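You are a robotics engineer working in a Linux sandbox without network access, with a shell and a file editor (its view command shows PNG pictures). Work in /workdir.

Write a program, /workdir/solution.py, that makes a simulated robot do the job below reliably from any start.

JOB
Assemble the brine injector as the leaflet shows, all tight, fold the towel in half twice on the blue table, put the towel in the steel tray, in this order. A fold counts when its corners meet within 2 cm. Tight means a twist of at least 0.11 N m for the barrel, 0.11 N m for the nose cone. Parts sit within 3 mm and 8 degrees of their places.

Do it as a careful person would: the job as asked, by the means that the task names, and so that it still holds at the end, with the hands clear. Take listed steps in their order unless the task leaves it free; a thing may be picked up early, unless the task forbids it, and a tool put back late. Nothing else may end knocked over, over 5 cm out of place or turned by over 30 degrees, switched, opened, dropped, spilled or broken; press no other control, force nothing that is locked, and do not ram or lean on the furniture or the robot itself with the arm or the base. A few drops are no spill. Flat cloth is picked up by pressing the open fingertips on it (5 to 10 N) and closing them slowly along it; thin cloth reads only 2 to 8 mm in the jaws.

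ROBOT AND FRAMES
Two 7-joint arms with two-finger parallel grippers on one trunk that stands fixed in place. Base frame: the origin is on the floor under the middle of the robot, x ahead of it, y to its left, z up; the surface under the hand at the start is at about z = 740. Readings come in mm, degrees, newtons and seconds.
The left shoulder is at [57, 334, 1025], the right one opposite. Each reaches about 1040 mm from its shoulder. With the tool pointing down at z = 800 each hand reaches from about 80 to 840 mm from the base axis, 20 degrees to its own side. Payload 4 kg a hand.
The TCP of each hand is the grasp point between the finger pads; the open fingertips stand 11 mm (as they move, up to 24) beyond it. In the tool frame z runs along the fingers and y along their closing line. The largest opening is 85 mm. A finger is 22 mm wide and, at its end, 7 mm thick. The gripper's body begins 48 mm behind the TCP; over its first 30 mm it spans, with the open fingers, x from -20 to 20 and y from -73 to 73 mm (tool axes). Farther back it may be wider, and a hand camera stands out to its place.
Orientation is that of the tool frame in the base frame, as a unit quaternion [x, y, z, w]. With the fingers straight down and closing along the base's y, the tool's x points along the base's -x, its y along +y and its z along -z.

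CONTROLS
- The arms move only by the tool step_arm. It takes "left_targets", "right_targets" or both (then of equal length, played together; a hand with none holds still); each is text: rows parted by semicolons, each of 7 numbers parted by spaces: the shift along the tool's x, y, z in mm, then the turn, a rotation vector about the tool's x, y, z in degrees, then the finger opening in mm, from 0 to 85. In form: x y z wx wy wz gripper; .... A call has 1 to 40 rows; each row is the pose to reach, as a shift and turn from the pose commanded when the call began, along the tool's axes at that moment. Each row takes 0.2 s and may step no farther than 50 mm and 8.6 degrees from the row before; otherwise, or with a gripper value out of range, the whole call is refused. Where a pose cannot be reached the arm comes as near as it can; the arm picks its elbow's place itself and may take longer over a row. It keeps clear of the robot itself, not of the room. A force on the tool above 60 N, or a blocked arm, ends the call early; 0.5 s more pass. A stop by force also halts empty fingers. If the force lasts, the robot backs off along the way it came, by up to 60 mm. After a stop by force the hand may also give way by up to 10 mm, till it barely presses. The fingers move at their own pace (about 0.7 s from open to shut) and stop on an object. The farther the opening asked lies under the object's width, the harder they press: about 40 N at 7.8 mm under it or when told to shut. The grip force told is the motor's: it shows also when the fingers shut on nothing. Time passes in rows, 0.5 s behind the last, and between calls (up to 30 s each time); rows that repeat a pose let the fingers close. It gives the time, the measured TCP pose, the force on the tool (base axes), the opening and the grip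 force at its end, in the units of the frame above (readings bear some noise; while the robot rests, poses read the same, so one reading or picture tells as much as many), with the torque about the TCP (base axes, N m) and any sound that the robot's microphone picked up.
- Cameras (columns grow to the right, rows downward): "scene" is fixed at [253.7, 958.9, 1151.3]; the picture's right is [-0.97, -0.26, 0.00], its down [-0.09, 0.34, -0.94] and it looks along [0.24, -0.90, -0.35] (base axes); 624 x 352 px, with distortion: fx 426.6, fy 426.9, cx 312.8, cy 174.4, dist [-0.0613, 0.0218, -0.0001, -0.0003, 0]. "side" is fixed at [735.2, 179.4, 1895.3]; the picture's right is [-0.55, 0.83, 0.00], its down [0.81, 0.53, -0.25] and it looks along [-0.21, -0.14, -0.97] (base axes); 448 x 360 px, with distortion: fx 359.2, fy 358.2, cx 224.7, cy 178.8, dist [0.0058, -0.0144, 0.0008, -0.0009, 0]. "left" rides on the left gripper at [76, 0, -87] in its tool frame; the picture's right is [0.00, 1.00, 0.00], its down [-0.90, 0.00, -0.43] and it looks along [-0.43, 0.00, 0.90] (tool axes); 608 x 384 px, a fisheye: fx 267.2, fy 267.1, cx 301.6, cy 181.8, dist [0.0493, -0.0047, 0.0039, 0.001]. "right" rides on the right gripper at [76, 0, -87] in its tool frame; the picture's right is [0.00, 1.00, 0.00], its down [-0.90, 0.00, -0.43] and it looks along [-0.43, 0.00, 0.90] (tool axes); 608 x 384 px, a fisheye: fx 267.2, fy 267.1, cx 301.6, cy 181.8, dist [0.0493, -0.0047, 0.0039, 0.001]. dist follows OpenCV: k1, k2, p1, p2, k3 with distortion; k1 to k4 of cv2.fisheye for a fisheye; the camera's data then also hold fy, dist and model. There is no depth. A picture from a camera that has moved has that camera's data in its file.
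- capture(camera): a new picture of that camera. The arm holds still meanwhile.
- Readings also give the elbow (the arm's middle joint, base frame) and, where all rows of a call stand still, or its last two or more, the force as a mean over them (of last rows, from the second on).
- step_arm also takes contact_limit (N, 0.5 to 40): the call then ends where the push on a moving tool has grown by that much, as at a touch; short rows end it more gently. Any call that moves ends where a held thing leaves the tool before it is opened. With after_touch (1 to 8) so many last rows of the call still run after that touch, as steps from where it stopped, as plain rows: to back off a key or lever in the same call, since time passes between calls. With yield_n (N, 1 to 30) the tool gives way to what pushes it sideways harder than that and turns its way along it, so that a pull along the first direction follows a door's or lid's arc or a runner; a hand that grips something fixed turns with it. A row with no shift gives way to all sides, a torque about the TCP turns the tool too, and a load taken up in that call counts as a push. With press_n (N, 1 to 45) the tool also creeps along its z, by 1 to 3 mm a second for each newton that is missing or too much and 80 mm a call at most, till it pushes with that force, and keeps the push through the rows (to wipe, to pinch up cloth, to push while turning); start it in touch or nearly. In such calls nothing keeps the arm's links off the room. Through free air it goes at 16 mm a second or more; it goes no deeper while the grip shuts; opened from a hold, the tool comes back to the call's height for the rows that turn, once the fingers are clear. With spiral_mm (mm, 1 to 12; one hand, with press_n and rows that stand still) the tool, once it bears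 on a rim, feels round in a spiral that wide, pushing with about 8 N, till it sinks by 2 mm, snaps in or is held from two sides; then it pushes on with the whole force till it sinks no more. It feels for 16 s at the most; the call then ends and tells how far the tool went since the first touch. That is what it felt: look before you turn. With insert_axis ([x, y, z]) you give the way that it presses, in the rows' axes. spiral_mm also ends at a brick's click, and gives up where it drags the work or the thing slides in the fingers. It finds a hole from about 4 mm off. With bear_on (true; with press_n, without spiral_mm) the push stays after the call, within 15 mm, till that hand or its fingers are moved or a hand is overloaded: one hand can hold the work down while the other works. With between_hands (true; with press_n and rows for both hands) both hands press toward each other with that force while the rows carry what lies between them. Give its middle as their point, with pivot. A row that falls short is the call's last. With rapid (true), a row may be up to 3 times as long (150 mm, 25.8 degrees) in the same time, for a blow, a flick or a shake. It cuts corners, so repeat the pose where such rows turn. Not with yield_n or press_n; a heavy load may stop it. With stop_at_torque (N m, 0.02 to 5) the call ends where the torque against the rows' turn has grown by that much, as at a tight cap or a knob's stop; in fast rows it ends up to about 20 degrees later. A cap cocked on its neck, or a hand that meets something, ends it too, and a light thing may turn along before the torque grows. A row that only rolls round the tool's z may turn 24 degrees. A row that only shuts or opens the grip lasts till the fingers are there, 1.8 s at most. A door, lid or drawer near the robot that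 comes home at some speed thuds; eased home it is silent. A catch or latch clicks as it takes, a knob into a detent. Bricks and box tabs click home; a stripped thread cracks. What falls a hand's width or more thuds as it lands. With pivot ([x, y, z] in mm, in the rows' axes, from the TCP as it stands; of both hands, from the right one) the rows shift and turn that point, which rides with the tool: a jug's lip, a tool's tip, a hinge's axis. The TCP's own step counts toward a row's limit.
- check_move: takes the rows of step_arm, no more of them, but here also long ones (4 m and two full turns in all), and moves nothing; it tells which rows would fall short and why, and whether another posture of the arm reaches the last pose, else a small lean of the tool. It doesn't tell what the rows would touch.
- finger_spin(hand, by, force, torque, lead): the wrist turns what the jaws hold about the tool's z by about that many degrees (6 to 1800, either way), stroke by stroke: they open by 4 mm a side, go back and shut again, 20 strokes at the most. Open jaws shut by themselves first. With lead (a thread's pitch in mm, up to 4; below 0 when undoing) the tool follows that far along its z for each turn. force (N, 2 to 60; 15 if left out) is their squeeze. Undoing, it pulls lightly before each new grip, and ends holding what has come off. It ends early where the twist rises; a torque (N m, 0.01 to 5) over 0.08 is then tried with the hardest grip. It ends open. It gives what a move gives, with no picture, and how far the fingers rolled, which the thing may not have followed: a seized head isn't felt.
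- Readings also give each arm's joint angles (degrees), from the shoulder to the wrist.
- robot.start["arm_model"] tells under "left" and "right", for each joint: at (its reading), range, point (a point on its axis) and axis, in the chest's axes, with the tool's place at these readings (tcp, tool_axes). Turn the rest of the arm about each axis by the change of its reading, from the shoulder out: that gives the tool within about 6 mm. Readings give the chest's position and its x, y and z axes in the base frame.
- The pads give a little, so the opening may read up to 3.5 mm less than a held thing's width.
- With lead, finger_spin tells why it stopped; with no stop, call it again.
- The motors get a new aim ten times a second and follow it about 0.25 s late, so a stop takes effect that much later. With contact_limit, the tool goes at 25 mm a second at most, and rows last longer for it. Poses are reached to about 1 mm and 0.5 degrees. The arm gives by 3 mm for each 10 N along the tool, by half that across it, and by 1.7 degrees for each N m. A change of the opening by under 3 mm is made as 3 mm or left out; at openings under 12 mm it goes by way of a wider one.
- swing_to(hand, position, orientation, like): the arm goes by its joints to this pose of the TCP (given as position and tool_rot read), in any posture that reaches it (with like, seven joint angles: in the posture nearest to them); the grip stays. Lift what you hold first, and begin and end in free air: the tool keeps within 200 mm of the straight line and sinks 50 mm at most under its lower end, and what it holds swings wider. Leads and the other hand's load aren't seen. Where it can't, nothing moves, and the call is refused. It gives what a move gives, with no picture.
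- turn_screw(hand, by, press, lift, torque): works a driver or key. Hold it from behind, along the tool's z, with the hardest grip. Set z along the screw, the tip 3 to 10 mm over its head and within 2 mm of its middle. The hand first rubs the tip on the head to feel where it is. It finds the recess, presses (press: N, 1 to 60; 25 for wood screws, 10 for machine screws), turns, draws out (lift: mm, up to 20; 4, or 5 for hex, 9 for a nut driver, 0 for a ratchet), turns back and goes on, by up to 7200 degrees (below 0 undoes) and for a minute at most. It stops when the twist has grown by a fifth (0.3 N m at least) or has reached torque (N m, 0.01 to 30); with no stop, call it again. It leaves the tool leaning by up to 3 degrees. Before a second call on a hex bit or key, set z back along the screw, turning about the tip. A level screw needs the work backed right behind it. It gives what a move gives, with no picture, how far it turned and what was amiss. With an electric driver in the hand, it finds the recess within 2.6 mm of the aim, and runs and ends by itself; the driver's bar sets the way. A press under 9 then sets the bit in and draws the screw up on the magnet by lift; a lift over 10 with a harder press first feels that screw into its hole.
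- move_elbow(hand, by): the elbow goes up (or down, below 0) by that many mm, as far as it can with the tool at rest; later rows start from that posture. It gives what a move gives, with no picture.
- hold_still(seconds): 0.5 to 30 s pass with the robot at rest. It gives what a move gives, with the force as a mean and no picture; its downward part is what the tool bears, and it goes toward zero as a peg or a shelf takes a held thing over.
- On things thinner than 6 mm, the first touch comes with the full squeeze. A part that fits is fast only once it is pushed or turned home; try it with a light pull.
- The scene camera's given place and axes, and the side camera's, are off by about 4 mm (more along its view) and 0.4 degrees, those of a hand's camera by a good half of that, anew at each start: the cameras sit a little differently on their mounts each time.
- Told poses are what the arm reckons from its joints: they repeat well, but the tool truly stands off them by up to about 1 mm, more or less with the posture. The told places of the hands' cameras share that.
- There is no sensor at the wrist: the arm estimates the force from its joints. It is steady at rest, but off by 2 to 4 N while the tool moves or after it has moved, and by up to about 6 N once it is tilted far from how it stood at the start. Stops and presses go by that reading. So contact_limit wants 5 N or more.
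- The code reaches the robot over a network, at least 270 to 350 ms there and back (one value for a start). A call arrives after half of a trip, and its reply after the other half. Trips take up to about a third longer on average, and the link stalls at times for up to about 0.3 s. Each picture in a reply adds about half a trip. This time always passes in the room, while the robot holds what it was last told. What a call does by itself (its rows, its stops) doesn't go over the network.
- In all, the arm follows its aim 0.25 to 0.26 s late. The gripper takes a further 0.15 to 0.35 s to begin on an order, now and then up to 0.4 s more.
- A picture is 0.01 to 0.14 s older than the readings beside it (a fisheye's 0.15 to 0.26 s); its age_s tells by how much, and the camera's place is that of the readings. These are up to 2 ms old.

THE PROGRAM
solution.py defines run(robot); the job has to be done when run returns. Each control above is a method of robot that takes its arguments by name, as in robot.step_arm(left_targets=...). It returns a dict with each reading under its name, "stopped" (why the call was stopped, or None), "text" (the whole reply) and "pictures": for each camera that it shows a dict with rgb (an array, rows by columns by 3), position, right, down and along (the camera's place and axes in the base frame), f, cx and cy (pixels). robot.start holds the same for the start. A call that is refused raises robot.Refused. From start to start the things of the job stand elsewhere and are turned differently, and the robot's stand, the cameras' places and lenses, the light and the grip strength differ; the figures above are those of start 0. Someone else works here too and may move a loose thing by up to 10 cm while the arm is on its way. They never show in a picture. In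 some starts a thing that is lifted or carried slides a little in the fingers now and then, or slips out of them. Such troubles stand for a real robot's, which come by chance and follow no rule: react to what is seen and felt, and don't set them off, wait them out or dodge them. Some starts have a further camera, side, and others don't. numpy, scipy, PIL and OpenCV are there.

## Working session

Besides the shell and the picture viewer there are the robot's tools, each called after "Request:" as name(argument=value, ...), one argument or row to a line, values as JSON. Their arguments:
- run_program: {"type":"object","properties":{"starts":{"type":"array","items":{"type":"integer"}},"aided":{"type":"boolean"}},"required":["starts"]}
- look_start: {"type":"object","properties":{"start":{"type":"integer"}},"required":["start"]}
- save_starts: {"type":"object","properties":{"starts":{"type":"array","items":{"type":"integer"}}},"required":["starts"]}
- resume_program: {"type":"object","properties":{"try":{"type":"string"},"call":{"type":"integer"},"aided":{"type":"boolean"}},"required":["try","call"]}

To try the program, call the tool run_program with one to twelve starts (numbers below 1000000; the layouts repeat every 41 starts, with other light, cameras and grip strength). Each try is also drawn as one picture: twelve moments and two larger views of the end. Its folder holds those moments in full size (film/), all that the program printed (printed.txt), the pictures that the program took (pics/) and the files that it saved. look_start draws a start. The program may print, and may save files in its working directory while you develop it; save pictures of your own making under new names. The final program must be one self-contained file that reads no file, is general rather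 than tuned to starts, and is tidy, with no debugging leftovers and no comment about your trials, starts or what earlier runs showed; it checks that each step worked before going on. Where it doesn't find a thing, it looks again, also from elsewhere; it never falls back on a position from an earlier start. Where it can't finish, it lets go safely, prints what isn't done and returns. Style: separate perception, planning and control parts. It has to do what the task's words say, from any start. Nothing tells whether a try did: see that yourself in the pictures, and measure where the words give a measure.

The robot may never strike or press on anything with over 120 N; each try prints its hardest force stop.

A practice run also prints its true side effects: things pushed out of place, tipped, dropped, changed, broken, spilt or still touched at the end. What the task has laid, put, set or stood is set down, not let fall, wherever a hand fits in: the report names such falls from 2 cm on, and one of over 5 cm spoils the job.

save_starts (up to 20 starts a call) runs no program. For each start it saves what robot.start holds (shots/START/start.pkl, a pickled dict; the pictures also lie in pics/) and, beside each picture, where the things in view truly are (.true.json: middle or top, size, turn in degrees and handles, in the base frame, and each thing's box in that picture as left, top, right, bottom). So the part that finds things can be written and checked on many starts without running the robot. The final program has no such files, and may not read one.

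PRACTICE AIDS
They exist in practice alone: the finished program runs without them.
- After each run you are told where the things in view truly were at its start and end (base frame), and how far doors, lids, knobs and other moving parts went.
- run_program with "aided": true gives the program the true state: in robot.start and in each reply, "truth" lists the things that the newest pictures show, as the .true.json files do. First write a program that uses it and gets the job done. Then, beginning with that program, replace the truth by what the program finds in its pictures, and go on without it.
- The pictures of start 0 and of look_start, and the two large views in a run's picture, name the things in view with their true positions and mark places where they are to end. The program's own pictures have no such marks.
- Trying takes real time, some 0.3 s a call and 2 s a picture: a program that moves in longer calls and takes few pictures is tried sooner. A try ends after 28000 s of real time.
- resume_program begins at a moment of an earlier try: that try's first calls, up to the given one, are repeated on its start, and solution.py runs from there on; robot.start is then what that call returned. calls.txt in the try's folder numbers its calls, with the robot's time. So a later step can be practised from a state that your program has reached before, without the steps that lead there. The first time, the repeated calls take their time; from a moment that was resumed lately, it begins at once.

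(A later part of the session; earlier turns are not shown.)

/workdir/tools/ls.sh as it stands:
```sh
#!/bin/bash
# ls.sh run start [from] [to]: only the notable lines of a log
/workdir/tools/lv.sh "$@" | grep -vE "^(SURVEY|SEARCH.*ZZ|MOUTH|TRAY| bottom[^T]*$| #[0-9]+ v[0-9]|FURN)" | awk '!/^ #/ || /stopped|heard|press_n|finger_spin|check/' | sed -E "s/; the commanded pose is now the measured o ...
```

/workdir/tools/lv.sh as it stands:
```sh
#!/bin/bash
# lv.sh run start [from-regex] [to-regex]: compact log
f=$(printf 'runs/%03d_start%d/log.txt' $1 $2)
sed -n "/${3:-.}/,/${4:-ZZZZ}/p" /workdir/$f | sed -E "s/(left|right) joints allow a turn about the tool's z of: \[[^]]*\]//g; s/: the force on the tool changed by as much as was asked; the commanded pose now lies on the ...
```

View /workdir/tmp/a.png

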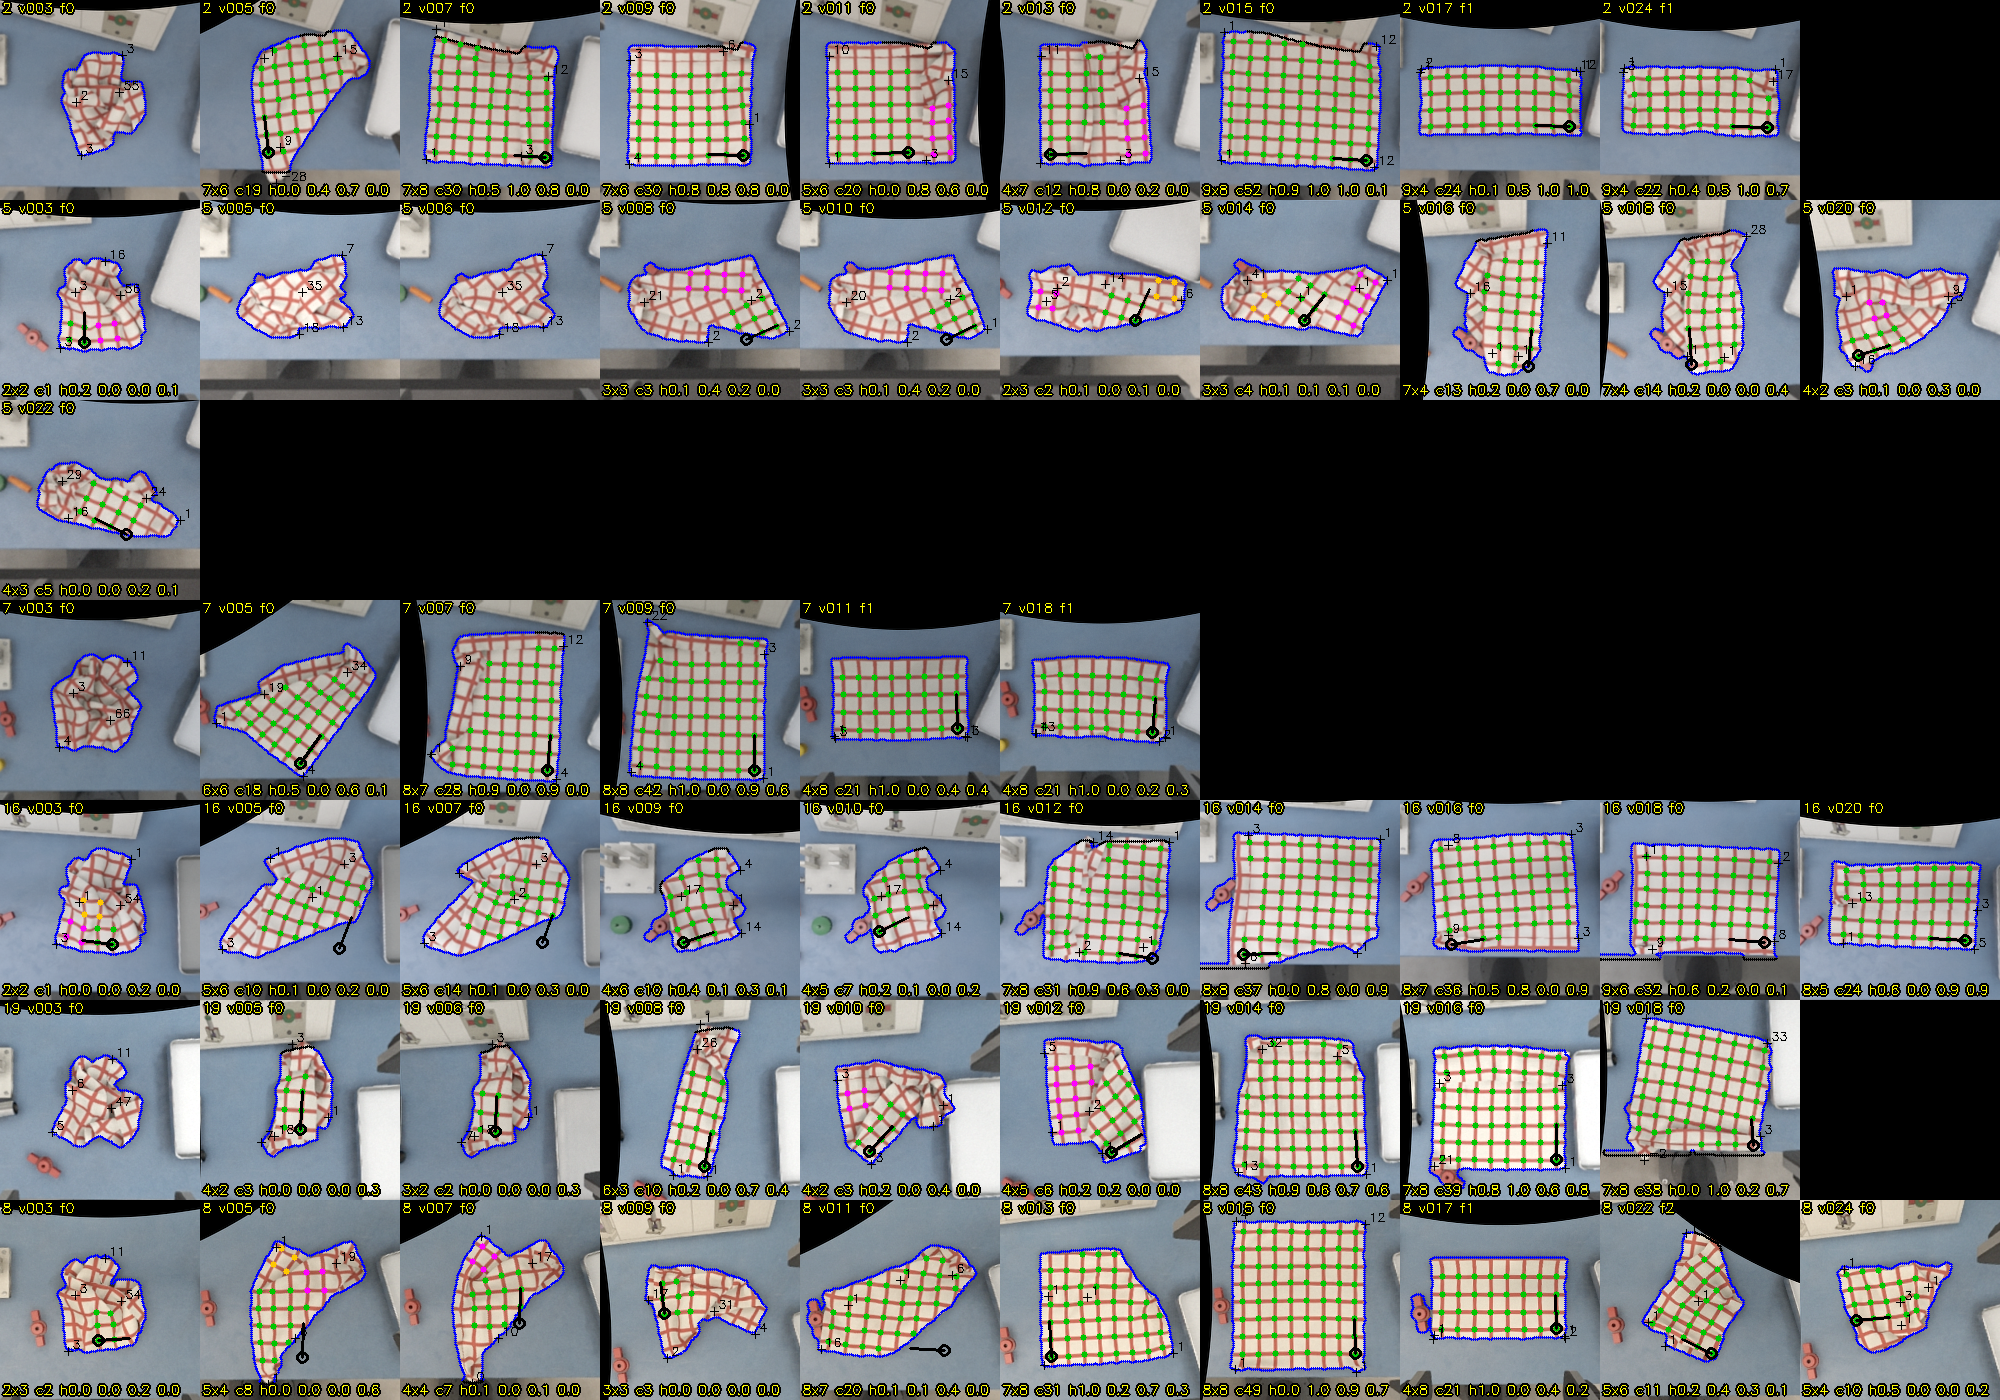

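```bash
cd /workdir; grep -n -B3 -A3 'inspect1' runs/011_start7/log.txt | head -12 | cut -c1-200; sed -n 50,64p runs/011_start7/calls.txt | cut -c1-150; python -c "import mujoco" ; which gcc cc clang; tools/ls.sh 011 1 | grep -n -A70 '===== needle guard' | cut -c1-260 | head -120
```

```text
80-  #60 step_arm t=182.6 l [621.4 147.7 788.8] F[1.  1.5 0.2] w32.6 r [ 621.3 -102.2  786.6] F[-0.2 -1.9  0.4] w32.6  rows 2 q0  
81-  #61 step_arm t=184.6 l [621.3 161.2 842. ] F[ 0.   1.8 -0.2] w32.6 r [ 621.4 -102.5  842.2] F[0.  1.  1.2] w32.6  rows 6 q6  
82-  #63 step_arm t=188.5 l [ 463.3  368.2 1061.2] F[ 0.6  0.6 -0.9] w32.6 r [ 497.8   19.3 1021.1] F[-0.8 -1.5  1.3] w85.1  rows 13 q101  
83:  #64 v011_right_inspect1.pkl
84-LOOK t=188 folds 1 area 0.54 rect 302 184 1.00 weaves [(21, [3, 7], [[1.0, 0.0], [0.4, 0.4]])] own [[471, 167, 1], [467, 165, 5], [469, -132, 3], [470, -129, 1]] open 0.5 top 15.0 gaps [3, 6, 294, 
85-TEST corner1 x 40 7 28 1 8 [462.1 138.5 740. ] 28
86-  #66 step_arm t=193.0 r [462.5 138.6 840.2] F[-0.9 -0.2  1.5] w40.0  rows 13 q42  
--
155-  #123 step_arm t=305.4 r [619.8  19.4 774.1] F[ 0.7 -0.3  0.7] w31.8  rows 2 q0  
156-  #124 step_arm t=307.0 r [626.5  19.6 829.5] F[ 1.3 -1.3  0.6] w31.8  rows 4 q7  
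157-  #126 step_arm t=311.4 l [ 465.7  368.7 1059.9] F[0.2 1.1 0.2] w32.6 r [ 500.5   19.1 1020.6] F[ 1.4 -0.3  2.1] w85.1  rows 13 q99  
158:  #127 v018_right_inspect1.pkl
50 155.3 s capture
51 156.9 s check_move
52 160.0 s step_arm
53 160.3 s capture
54 162.4 s step_arm
55 169.4 s step_arm
56 171.2 s step_arm
57 175.3 s step_arm
58 175.6 s capture
59 180.3 s step_arm
60 182.6 s step_arm
61 184.6 s step_arm
62 185.1 s check_move
63 188.5 s step_arm
64 188.9 s capturewhich: no gcc in (/usr/local/sbin:/usr/local/bin:/usr/sbin:/usr/bin:/sbin:/bin)
which: no cc in (/usr/local/sbin:/usr/local/bin:/usr/sbin:/usr/bin:/sbin:/bin)
which: no clang in (/usr/local/sbin:/usr/local/bin:/usr/sbin:/usr/bin:/sbin:/bin)
sed: can't read /workdir/runs/009_start1/log.txt: No such file or directory
```

```bash
cd /workdir; cat tools/ls.sh; RUN=011; grep -n -A90 '===== needle guard' runs/011_start1/log.txt | cut -c1-250 | head -120
```

```text
#!/bin/bash
# ls.sh run start [from] [to]: only the notable lines of a log
/workdir/tools/lv.sh "$@" | grep -vE "^(SURVEY|SEARCH.*ZZ|MOUTH|TRAY| bottom[^T]*$| #[0-9]+ v[0-9]|FURN)" | awk '!/^ #/ || /stopped|heard|press_n|finger_spin|check/' | sed -E "s/; the commanded pose is now the measured one//; s/, 'insert_axis': \[[^]]*\]//; s/ cpu [0-9.]+//; s/ \(1 is at the shoulder\)//; s/; another posture of the arm reaches the last pose//; s/stopped in row ([0-9]+) \([a-z]+ hand\)/@\1/; s/ known \[[^]]*\]//; s/ pick z.*//; s/ z\[[0-9., ]*\]//; s/\.0([],])/\1/g" | cut -c1-${W:-200}
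416:===== needle guard seat t=792
417-STEP cpu 0.6 left needle guard seat (0, 70) hold [-20.8   0.   38.8] costs [2.1 2.6 1. ] open 27.0 27.0 pick z [ 0.1  0.3 -0.9] place z [ 0.8  0.5 -0.3]
418-  #294 step_arm t=796.0 l [ 532.3  201.5 1014.8] F[0.9 0.3 4.3] w8.0  rows 10 q10 stops so far: 1, the hardest at 70 N stopped in row 6 (left hand): the force on the tool passed its limit at 70 N (the readings are from after the stop); the comman
419-PRINT At the needle guard: an arm was stopped on its way: stopped in row 6 (left hand): the force on the tool passed its limit at 70 N (the readings are from after the stop); the commanded pose is now the measured one
420-STEP cpu 0.5 left needle guard seat (0, 70) hold [-20.8   0.   38.8] costs [2.1 2.6 1. ] open 27.0 27.0 pick z [ 0.1  0.3 -0.9] place z [ 0.8  0.5 -0.3]
421-  #296 step_arm t=798.3 l [ 523.8  208.4 1007.4] F[ 0.5  2.4 -0.6] w24.8  rows 7 q3 heard: thud stops so far: 2, the hardest at 70 N stopped in row 3 (left hand): the force on the tool passed its limit at 70 N (the readings are from after the sto
422-PRINT At the needle guard: an arm was stopped on its way: stopped in row 3 (left hand): the force on the tool passed its limit at 70 N (the readings are from after the stop); the commanded pose is now the measured one
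423-STEP cpu 0.5 left needle guard seat (0, 70) hold [-20.8   0.   38.8] costs [2.1 2.6 1. ] open 27.0 27.0 pick z [ 0.1  0.3 -0.9] place z [ 0.8  0.5 -0.3]
424-  #298 step_arm t=801.3 l [426.2 295.6 830. ] F[ 1.7 -0.9 -0.7] w24.8  rows 6 q29 stops so far: 2, the hardest at 70 N 
425-  #299 v061_left_needle-guard-look.pkl
426-  #301 step_arm t=805.0 l [410.4 263.  820.7] F[0.1 0.4 1.5] w27.6  rows 9 q68 stops so far: 2, the hardest at 70 N 
427-  #302 v062_left_needle-guard-look.pkl
428-SEEN needle guard [415.9 289.1 756.8] [-0.4 -0.9  0. ] scores 0.97 0.91 truth [416.0, 289.0, 757.0] t89 y158 z[747.0, 766.0]
429-STEP cpu 0.6 left needle guard seat (0, 90) hold [-19.6   0.   18.8] costs [2.5 1.9 1. ] open 27.0 27.0 pick z [-0. -0. -1.] place z [0.9 0.5 0. ]
430-  #304 step_arm t=809.3 l [419.1 296.7 821.9] F[ 0.2 -0.5  0.7] w27.6  rows 6 q41 stops so far: 2, the hardest at 70 N 
431-  #305 v063_left_needle-guard-look.pkl
432-SEEN needle guard [415.9 289.1 756.8] [-0.3 -0.9  0. ] scores 0.99 0.96 truth [416.0, 289.0, 757.0] t89 y158 z[747.0, 766.0]
433-  #306 step_arm t=812.9 l [418.7 296.4 784.1] F[0.8 0.5 0.5] w27.6 {'contact_limit': 8} rows 8 q7 stops so far: 2, the hardest at 70 N 
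434-  #307 step_arm t=814.9 l [419.  296.2 776. ] F[ 0.7 -1.1 -0.2] w27.6 {'contact_limit': 6.0} rows 6 q1 stops so far: 2, the hardest at 70 N 
435-  #308 step_arm t=816.3 l [419.1 296.2 776.1] F[ 0.6 -1.   0. ] w12.8  rows 1 q0 stops so far: 2, the hardest at 70 N 
436-  #309 step_arm t=818.1 l [419.1 296.4 816.5] F[ 0.5  0.7 -0.4] w12.8  rows 5 q7 stops so far: 2, the hardest at 70 N 
437-TAKEN width 12.8
438-  #310 check left hand would fall short: row 26 (row 26: joint 6, 7 at its end (1 is at the shoulder); short by 2.0 mm and 3.0 degrees; another posture of the arm reaches the last pose)
439-  #312 step_arm t=820.7 r [617.5  28.6 960.3] F[ 1.1 -6.1 -2.9] w85.2  rows 3 q29 stops so far: 2, the hardest at 70 N 
440-  #313 check left hand would fall short: row 26 (row 26: joint 6, 7 at its end (1 is at the shoulder); short by 1.0 mm and 3.0 degrees; another posture of the arm reaches the last pose)
441-  #314 swing_to t=822.7 l [419.3 296.1 866.6] F[ 1.5  0.6 -0.4] w12.8   q8 stops so far: 2, the hardest at 70 N dq 2
442-  #315 swing_to t=827.4 l [423.6 371.2 895.6] F[-1.4 -0.5  0.7] w12.8   q51 stops so far: 2, the hardest at 70 N dq 1
443-  #316 swing_to t=831.3 l [ 562.6  159.7 1024.5] F[ 0.  -1.4  0. ] w12.8   q49 stops so far: 2, the hardest at 70 N dq 2
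444-  #317 step_arm t=833.3 l [563.  160.3 999.1] F[ 0.9 -2.3  1. ] w12.8 {'contact_limit': 8} rows 6 q3 stops so far: 2, the hardest at 70 N 
445-   bottom [580.1 169.9 240.4] 
446-  #318 v064_left_needle-guard-align.pkl
447-  #319 v065_right_needle-guard-align.pkl
448-HELD needle guard [ 579.9  169.7 1005.6] [-0.  0.  1.] sup 0.62 change [ 1.2  0.  -0.3] [-0.  -0.1 -0.1] off [-0.1  0.9 -9.5] known [0.03, 0.48, 0.0, 0.0] cpu 0.2 truth [580.0, 169.0, 1005.0] t0 y-128 z[978.0, 1031.0]
449-MOUTH [579.9 170.6 969.6]
450-  #320 step_arm t=836.1 l [563.2 161.6 994.7] F[ 0.8 -1.8  0.9] w12.8 {'contact_limit': 6.25} rows 3 q0 stops so far: 2, the hardest at 70 N 
451-   bottom [580.1 171.1 234.7] 
452-  #321 step_arm t=837.4 l [563.1 161.4 992.5] F[ 1.6 -1.9  1.9] w12.8 {'contact_limit': 6.25} rows 2 q0 stops so far: 2, the hardest at 70 N 
453-   bottom [580.  170.8 232.5] 
454-  #322 step_arm t=839.8 l [563.  161.3 984.9] F[-0.1 -1.3  1.4] w12.8 {'contact_limit': 6.0} rows 8 q0 stops so far: 2, the hardest at 70 N 
455-   bottom [579.8 170.7 224.8] 
456-  #323 step_arm t=842.0 l [563.  160.8 959. ] F[ 0.  -1.   1.1] w12.8 {'contact_limit': 7.5} rows 7 q3 stops so far: 2, the hardest at 70 N 
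457-   bottom [579.8 170.1 198.9] 
458-  #324 step_arm t=847.5 l [562.8 161.5 931.5] F[-0.2 -1.8  1.2] w12.8 {'contact_limit': 6.1} rows 23 q4 stops so far: 2, the hardest at 70 N 
459-   bottom [579.8 170.8 171.5] 
460-INSERT True [579.8 170.8 171.5]
461-  #325 step_arm t=849.7 l [562.9 161.2 931.7] F[-0.1 -2.5  1. ] w27.2  rows 4 q0 heard: thud stops so far: 2, the hardest at 70 N 
462-  #326 step_arm t=851.7 l [523.6 139.7 931.7] F[-0.4 -1.1  0.9] w27.2  rows 6 q5 stops so far: 2, the hardest at 70 N 
463-PRESS DOWN
464-  #328 step_arm t=859.3 l [ 580.1  170.4 1053.9] F[-1.   0.3 -0.3] w0.0  rows 31 q92 stops so far: 2, the hardest at 70 N 
465-  #329 step_arm t=861.9 l [ 579.5  170.7 1008.8] F[1.6 0.1 0.7] w0.0 {'contact_limit': 8} rows 9 q7 stops so far: 2, the hardest at 70 N 
466-  #330 step_arm t=865.1 l [580.3 170.3 990.8] F[ 0.3 -0.4  2.2] w0.0 {'contact_limit': 6.0} rows 12 q3 stops so far: 2, the hardest at 70 N 
467-  #331 step_arm t=867.8 l [580.1 170.3 981.2] F[2.1 0.4 1.8] w0.0 {'contact_limit': 30} rows 9 q1 stops so far: 2, the hardest at 70 N 
468-PRESSED clicks 0 None
469-  #332 step_arm t=870.8 l [ 579.8  170.4 1054.1] F[ 0.7 -0.9 -0.1] w0.0  rows 11 q12 stops so far: 2, the hardest at 70 N 
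470-  #333 step_arm t=872.0 l [ 579.9  170.5 1053.7] F[ 0.2 -1.2 -0.2] w0.0  rows 2 q0 stops so far: 2, the hardest at 70 N 
471-  #334 v066_left_needle-guard-done.pkl
472-  #335 v067_right_needle-guard-done.pkl
473-SEATED needle guard [579.8 170.7 181.5] rise -0.1 sup 0.00 truth [527.0, 143.0, 758.0] t90 y-72 z[749.0, 768.0]
474-  #337 step_arm t=876.5 l [537.  134.9 994.1] F[-0.7 -1.8  1.1] w24.8  rows 9 q43 stops so far: 2, the hardest at 70 N 
475-  #338 v068_left_needle-guard-done.pkl
476-  #339 v069_right_needle-guard-done.pkl
477-SEATED needle guard [579.9 170.6 181.6] rise -0.0 sup 0.00 truth [527.0, 143.0, 758.0] t90 y-72 z[749.0, 768.0]
478-PRINT At the needle guard: the needle guard is not on its seat
479-HUNT needle guard [537.  134.9 994.1] truth [527.0, 143.0, 758.0] t90 y-72 z[749.0, 768.0]
480-  #341 step_arm t=881.1 l [485.6 135.1 931.4] F[-0.1  0.1  0. ] w85.2  rows 8 q65 stops so far: 2, the hardest at 70 N 
481-  #342 v070_left_needle-guard-hunt.pkl
482-SEARCH needle guard [527.1 142.5 758.9] 0.91 cpu 0.5 truth [527.0, 143.0, 758.0] t90 y-72 z[749.0, 768.0]
483-STEP cpu 0.4 left needle guard seat (0, -55) hold [17.6  0.  55.3] costs [1.7 5.3 1. ] open 27.0 27.0 pick z [ 0.6 -0.  -0.8] place z [ 0.7  0.4 -0.6]
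484-  #344 step_arm t=888.8 l [516.  138.6 829.9] F[-0.3  0.4  0.5] w85.2  rows 23 q114 stops so far: 2, the hardest at 70 N 
485-  #345 v071_left_needle-guard-hunt.pkl
486-  #347 step_arm t=892.5 l [470.8 139.5 811.9] F[-0.6 -0.4  1.8] w27.6  rows 7 q64 stops so far: 2, the hardest at 70 N 
487-  #348 v072_left_needle-guard-hunt.pkl
488-SEEN needle guard [528.5 143.3 758.6] [ 1.   0.3 -0. ] scores 0.88 0.88 truth [527.0, 143.0, 758.0] t90 y-72 z[749.0, 768.0]
489-STEP cpu 1.0 left needle guard seat (0, 90) hold [-19.6   0.   12.9] costs [2.5 3.1 2.8] open 27.0 27.0 pick z [-0. -0. -1.] place z [-0. -1. -0.]
490-  #350 step_arm t=898.3 l [515.5 139.1 823.1] F[-0.2 -0.1  0.1] w27.6  rows 10 q92 stops so far: 2, the hardest at 70 N 
491-  #351 v073_left_needle-guard-hunt.pkl
492-SEEN needle guard [528.2 142.8 758. ] [-1.  -0.3  0. ] scores 0.85 0.91 truth [527.0, 143.0, 758.0] t90 y-72 z[749.0, 768.0]
493-STEP cpu 0.7 left needle guard seat (0, -70) hold [20.8  0.  51.6] costs [2.3 2.1 1. ] open 27.0 27.0 pick z [ 0.3  0.1 -0.9] place z [ 0.8  0.5 -0.3]
494-  #353 step_arm t=902.9 l [490.4 130.2 821. ] F[0.6 0.3 2.2] w27.6  rows 6 q32 stops so far: 2, the hardest at 70 N 
495-  #354 v074_left_needle-guard-hunt.pkl
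496-SEEN needle guard [528.5 143.  758.8] [ 1.   0.3 -0. ] scores 0.90 0.94 truth [527.0, 143.0, 758.0] t90 y-72 z[749.0, 768.0]
497-STEP cpu 1.0 left needle guard seat (0, 90) hold [-19.6   0.   12.9] costs [2.5 2.3 2.8] open 27.0 27.0 pick z [-0. -0. -1.] place z [-0. -1. -0.]
498-  #356 step_arm t=907.8 l [516.1 139.5 823.1] F[0.3 0.6 0.3] w27.6  rows 6 q32 stops so far: 2, the hardest at 70 N 
499-  #357 v075_left_needle-guard-hunt.pkl
500-SEEN needle guard [528.2 143.  757.8] [-1.  -0.3  0. ] scores 0.86 0.92 truth [527.0, 143.0, 758.0] t90 y-72 z[749.0, 768.0]
501-STEP cpu 0.7 left needle guard seat (0, -70) hold [20.8  0.  51.6] costs [2.3 2.2 1. ] open 27.0 27.0 pick z [ 0.3  0.1 -0.9] place z [ 0.8  0.5 -0.3]
502-  #359 step_arm t=912.4 l [489.7 130.6 821.6] F[-0.5  0.2  1.2] w27.6  rows 6 q33 stops so far: 2, the hardest at 70 N 
503-  #360 v076_left_needle-guard-hunt.pkl
504-SEEN needle guard [528.3 142.9 758.8] [ 1.   0.3 -0. ] scores 0.88 0.90 truth [527.0, 143.0, 758.0] t90 y-72 z[749.0, 768.0]
505-STEP cpu 1.0 left needle guard seat (0, 90) hold [-19.6   0.   12.9] costs [2.5 2.2 2.8] open 27.0 27.0 pick z [-0. -0. -1.] place z [-0. -1. -0.]
506-  #362 step_arm t=917.3 l [515.2 138.9 823.1] F[-1.1  0.   1.5] w27.6  rows 6 q33 stops so far: 2, the hardest at 70 N 
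```

```bash
cd /workdir; wc -l src/* exp/dbg.py exp/e8.py exp/e10.py; ls runs | tail -30; cat tools/build.sh
```

```text
   101 src/a_geom.py
    85 src/b_kin.py
   100 src/c_shapes.py
   108 src/c_things.py
   157 src/d_view.py
   183 src/e_fit.py
   125 src/f_furniture.py
   248 src/g_parts.py
   164 src/g_towel.py
   286 src/h_plan.py
   309 src/h_plan2.py
   253 src/h_plan3.py
   212 src/i_control.py
   160 src/j_scout.py
   302 src/k_assembly.py
   106 src/l_towel.py
    19 src/m_job.py
    60 exp/dbg.py
    82 exp/e8.py
    57 exp/e10.py
  3117 total
007_start1
007_start10
007_start12
007_start5
007_start7
010_start0
010_start1
010_start10
010_start12
010_start14
010_start16
010_start19
010_start2
010_start3
010_start5
010_start7
010_start9
011_start1
011_start12
011_start14
011_start16
011_start19
011_start2
011_start20
011_start4
011_start5
011_start7
011_start8
011_start9
012_start40
#!/bin/sh
cd /workdir
if [ -n "$1" ]; then cat src/*.py exp/dbg.py "$@" > solution.py; else cat src/*.py > solution.py; fi
python -m py_compile solution.py && wc -l solution.py
```

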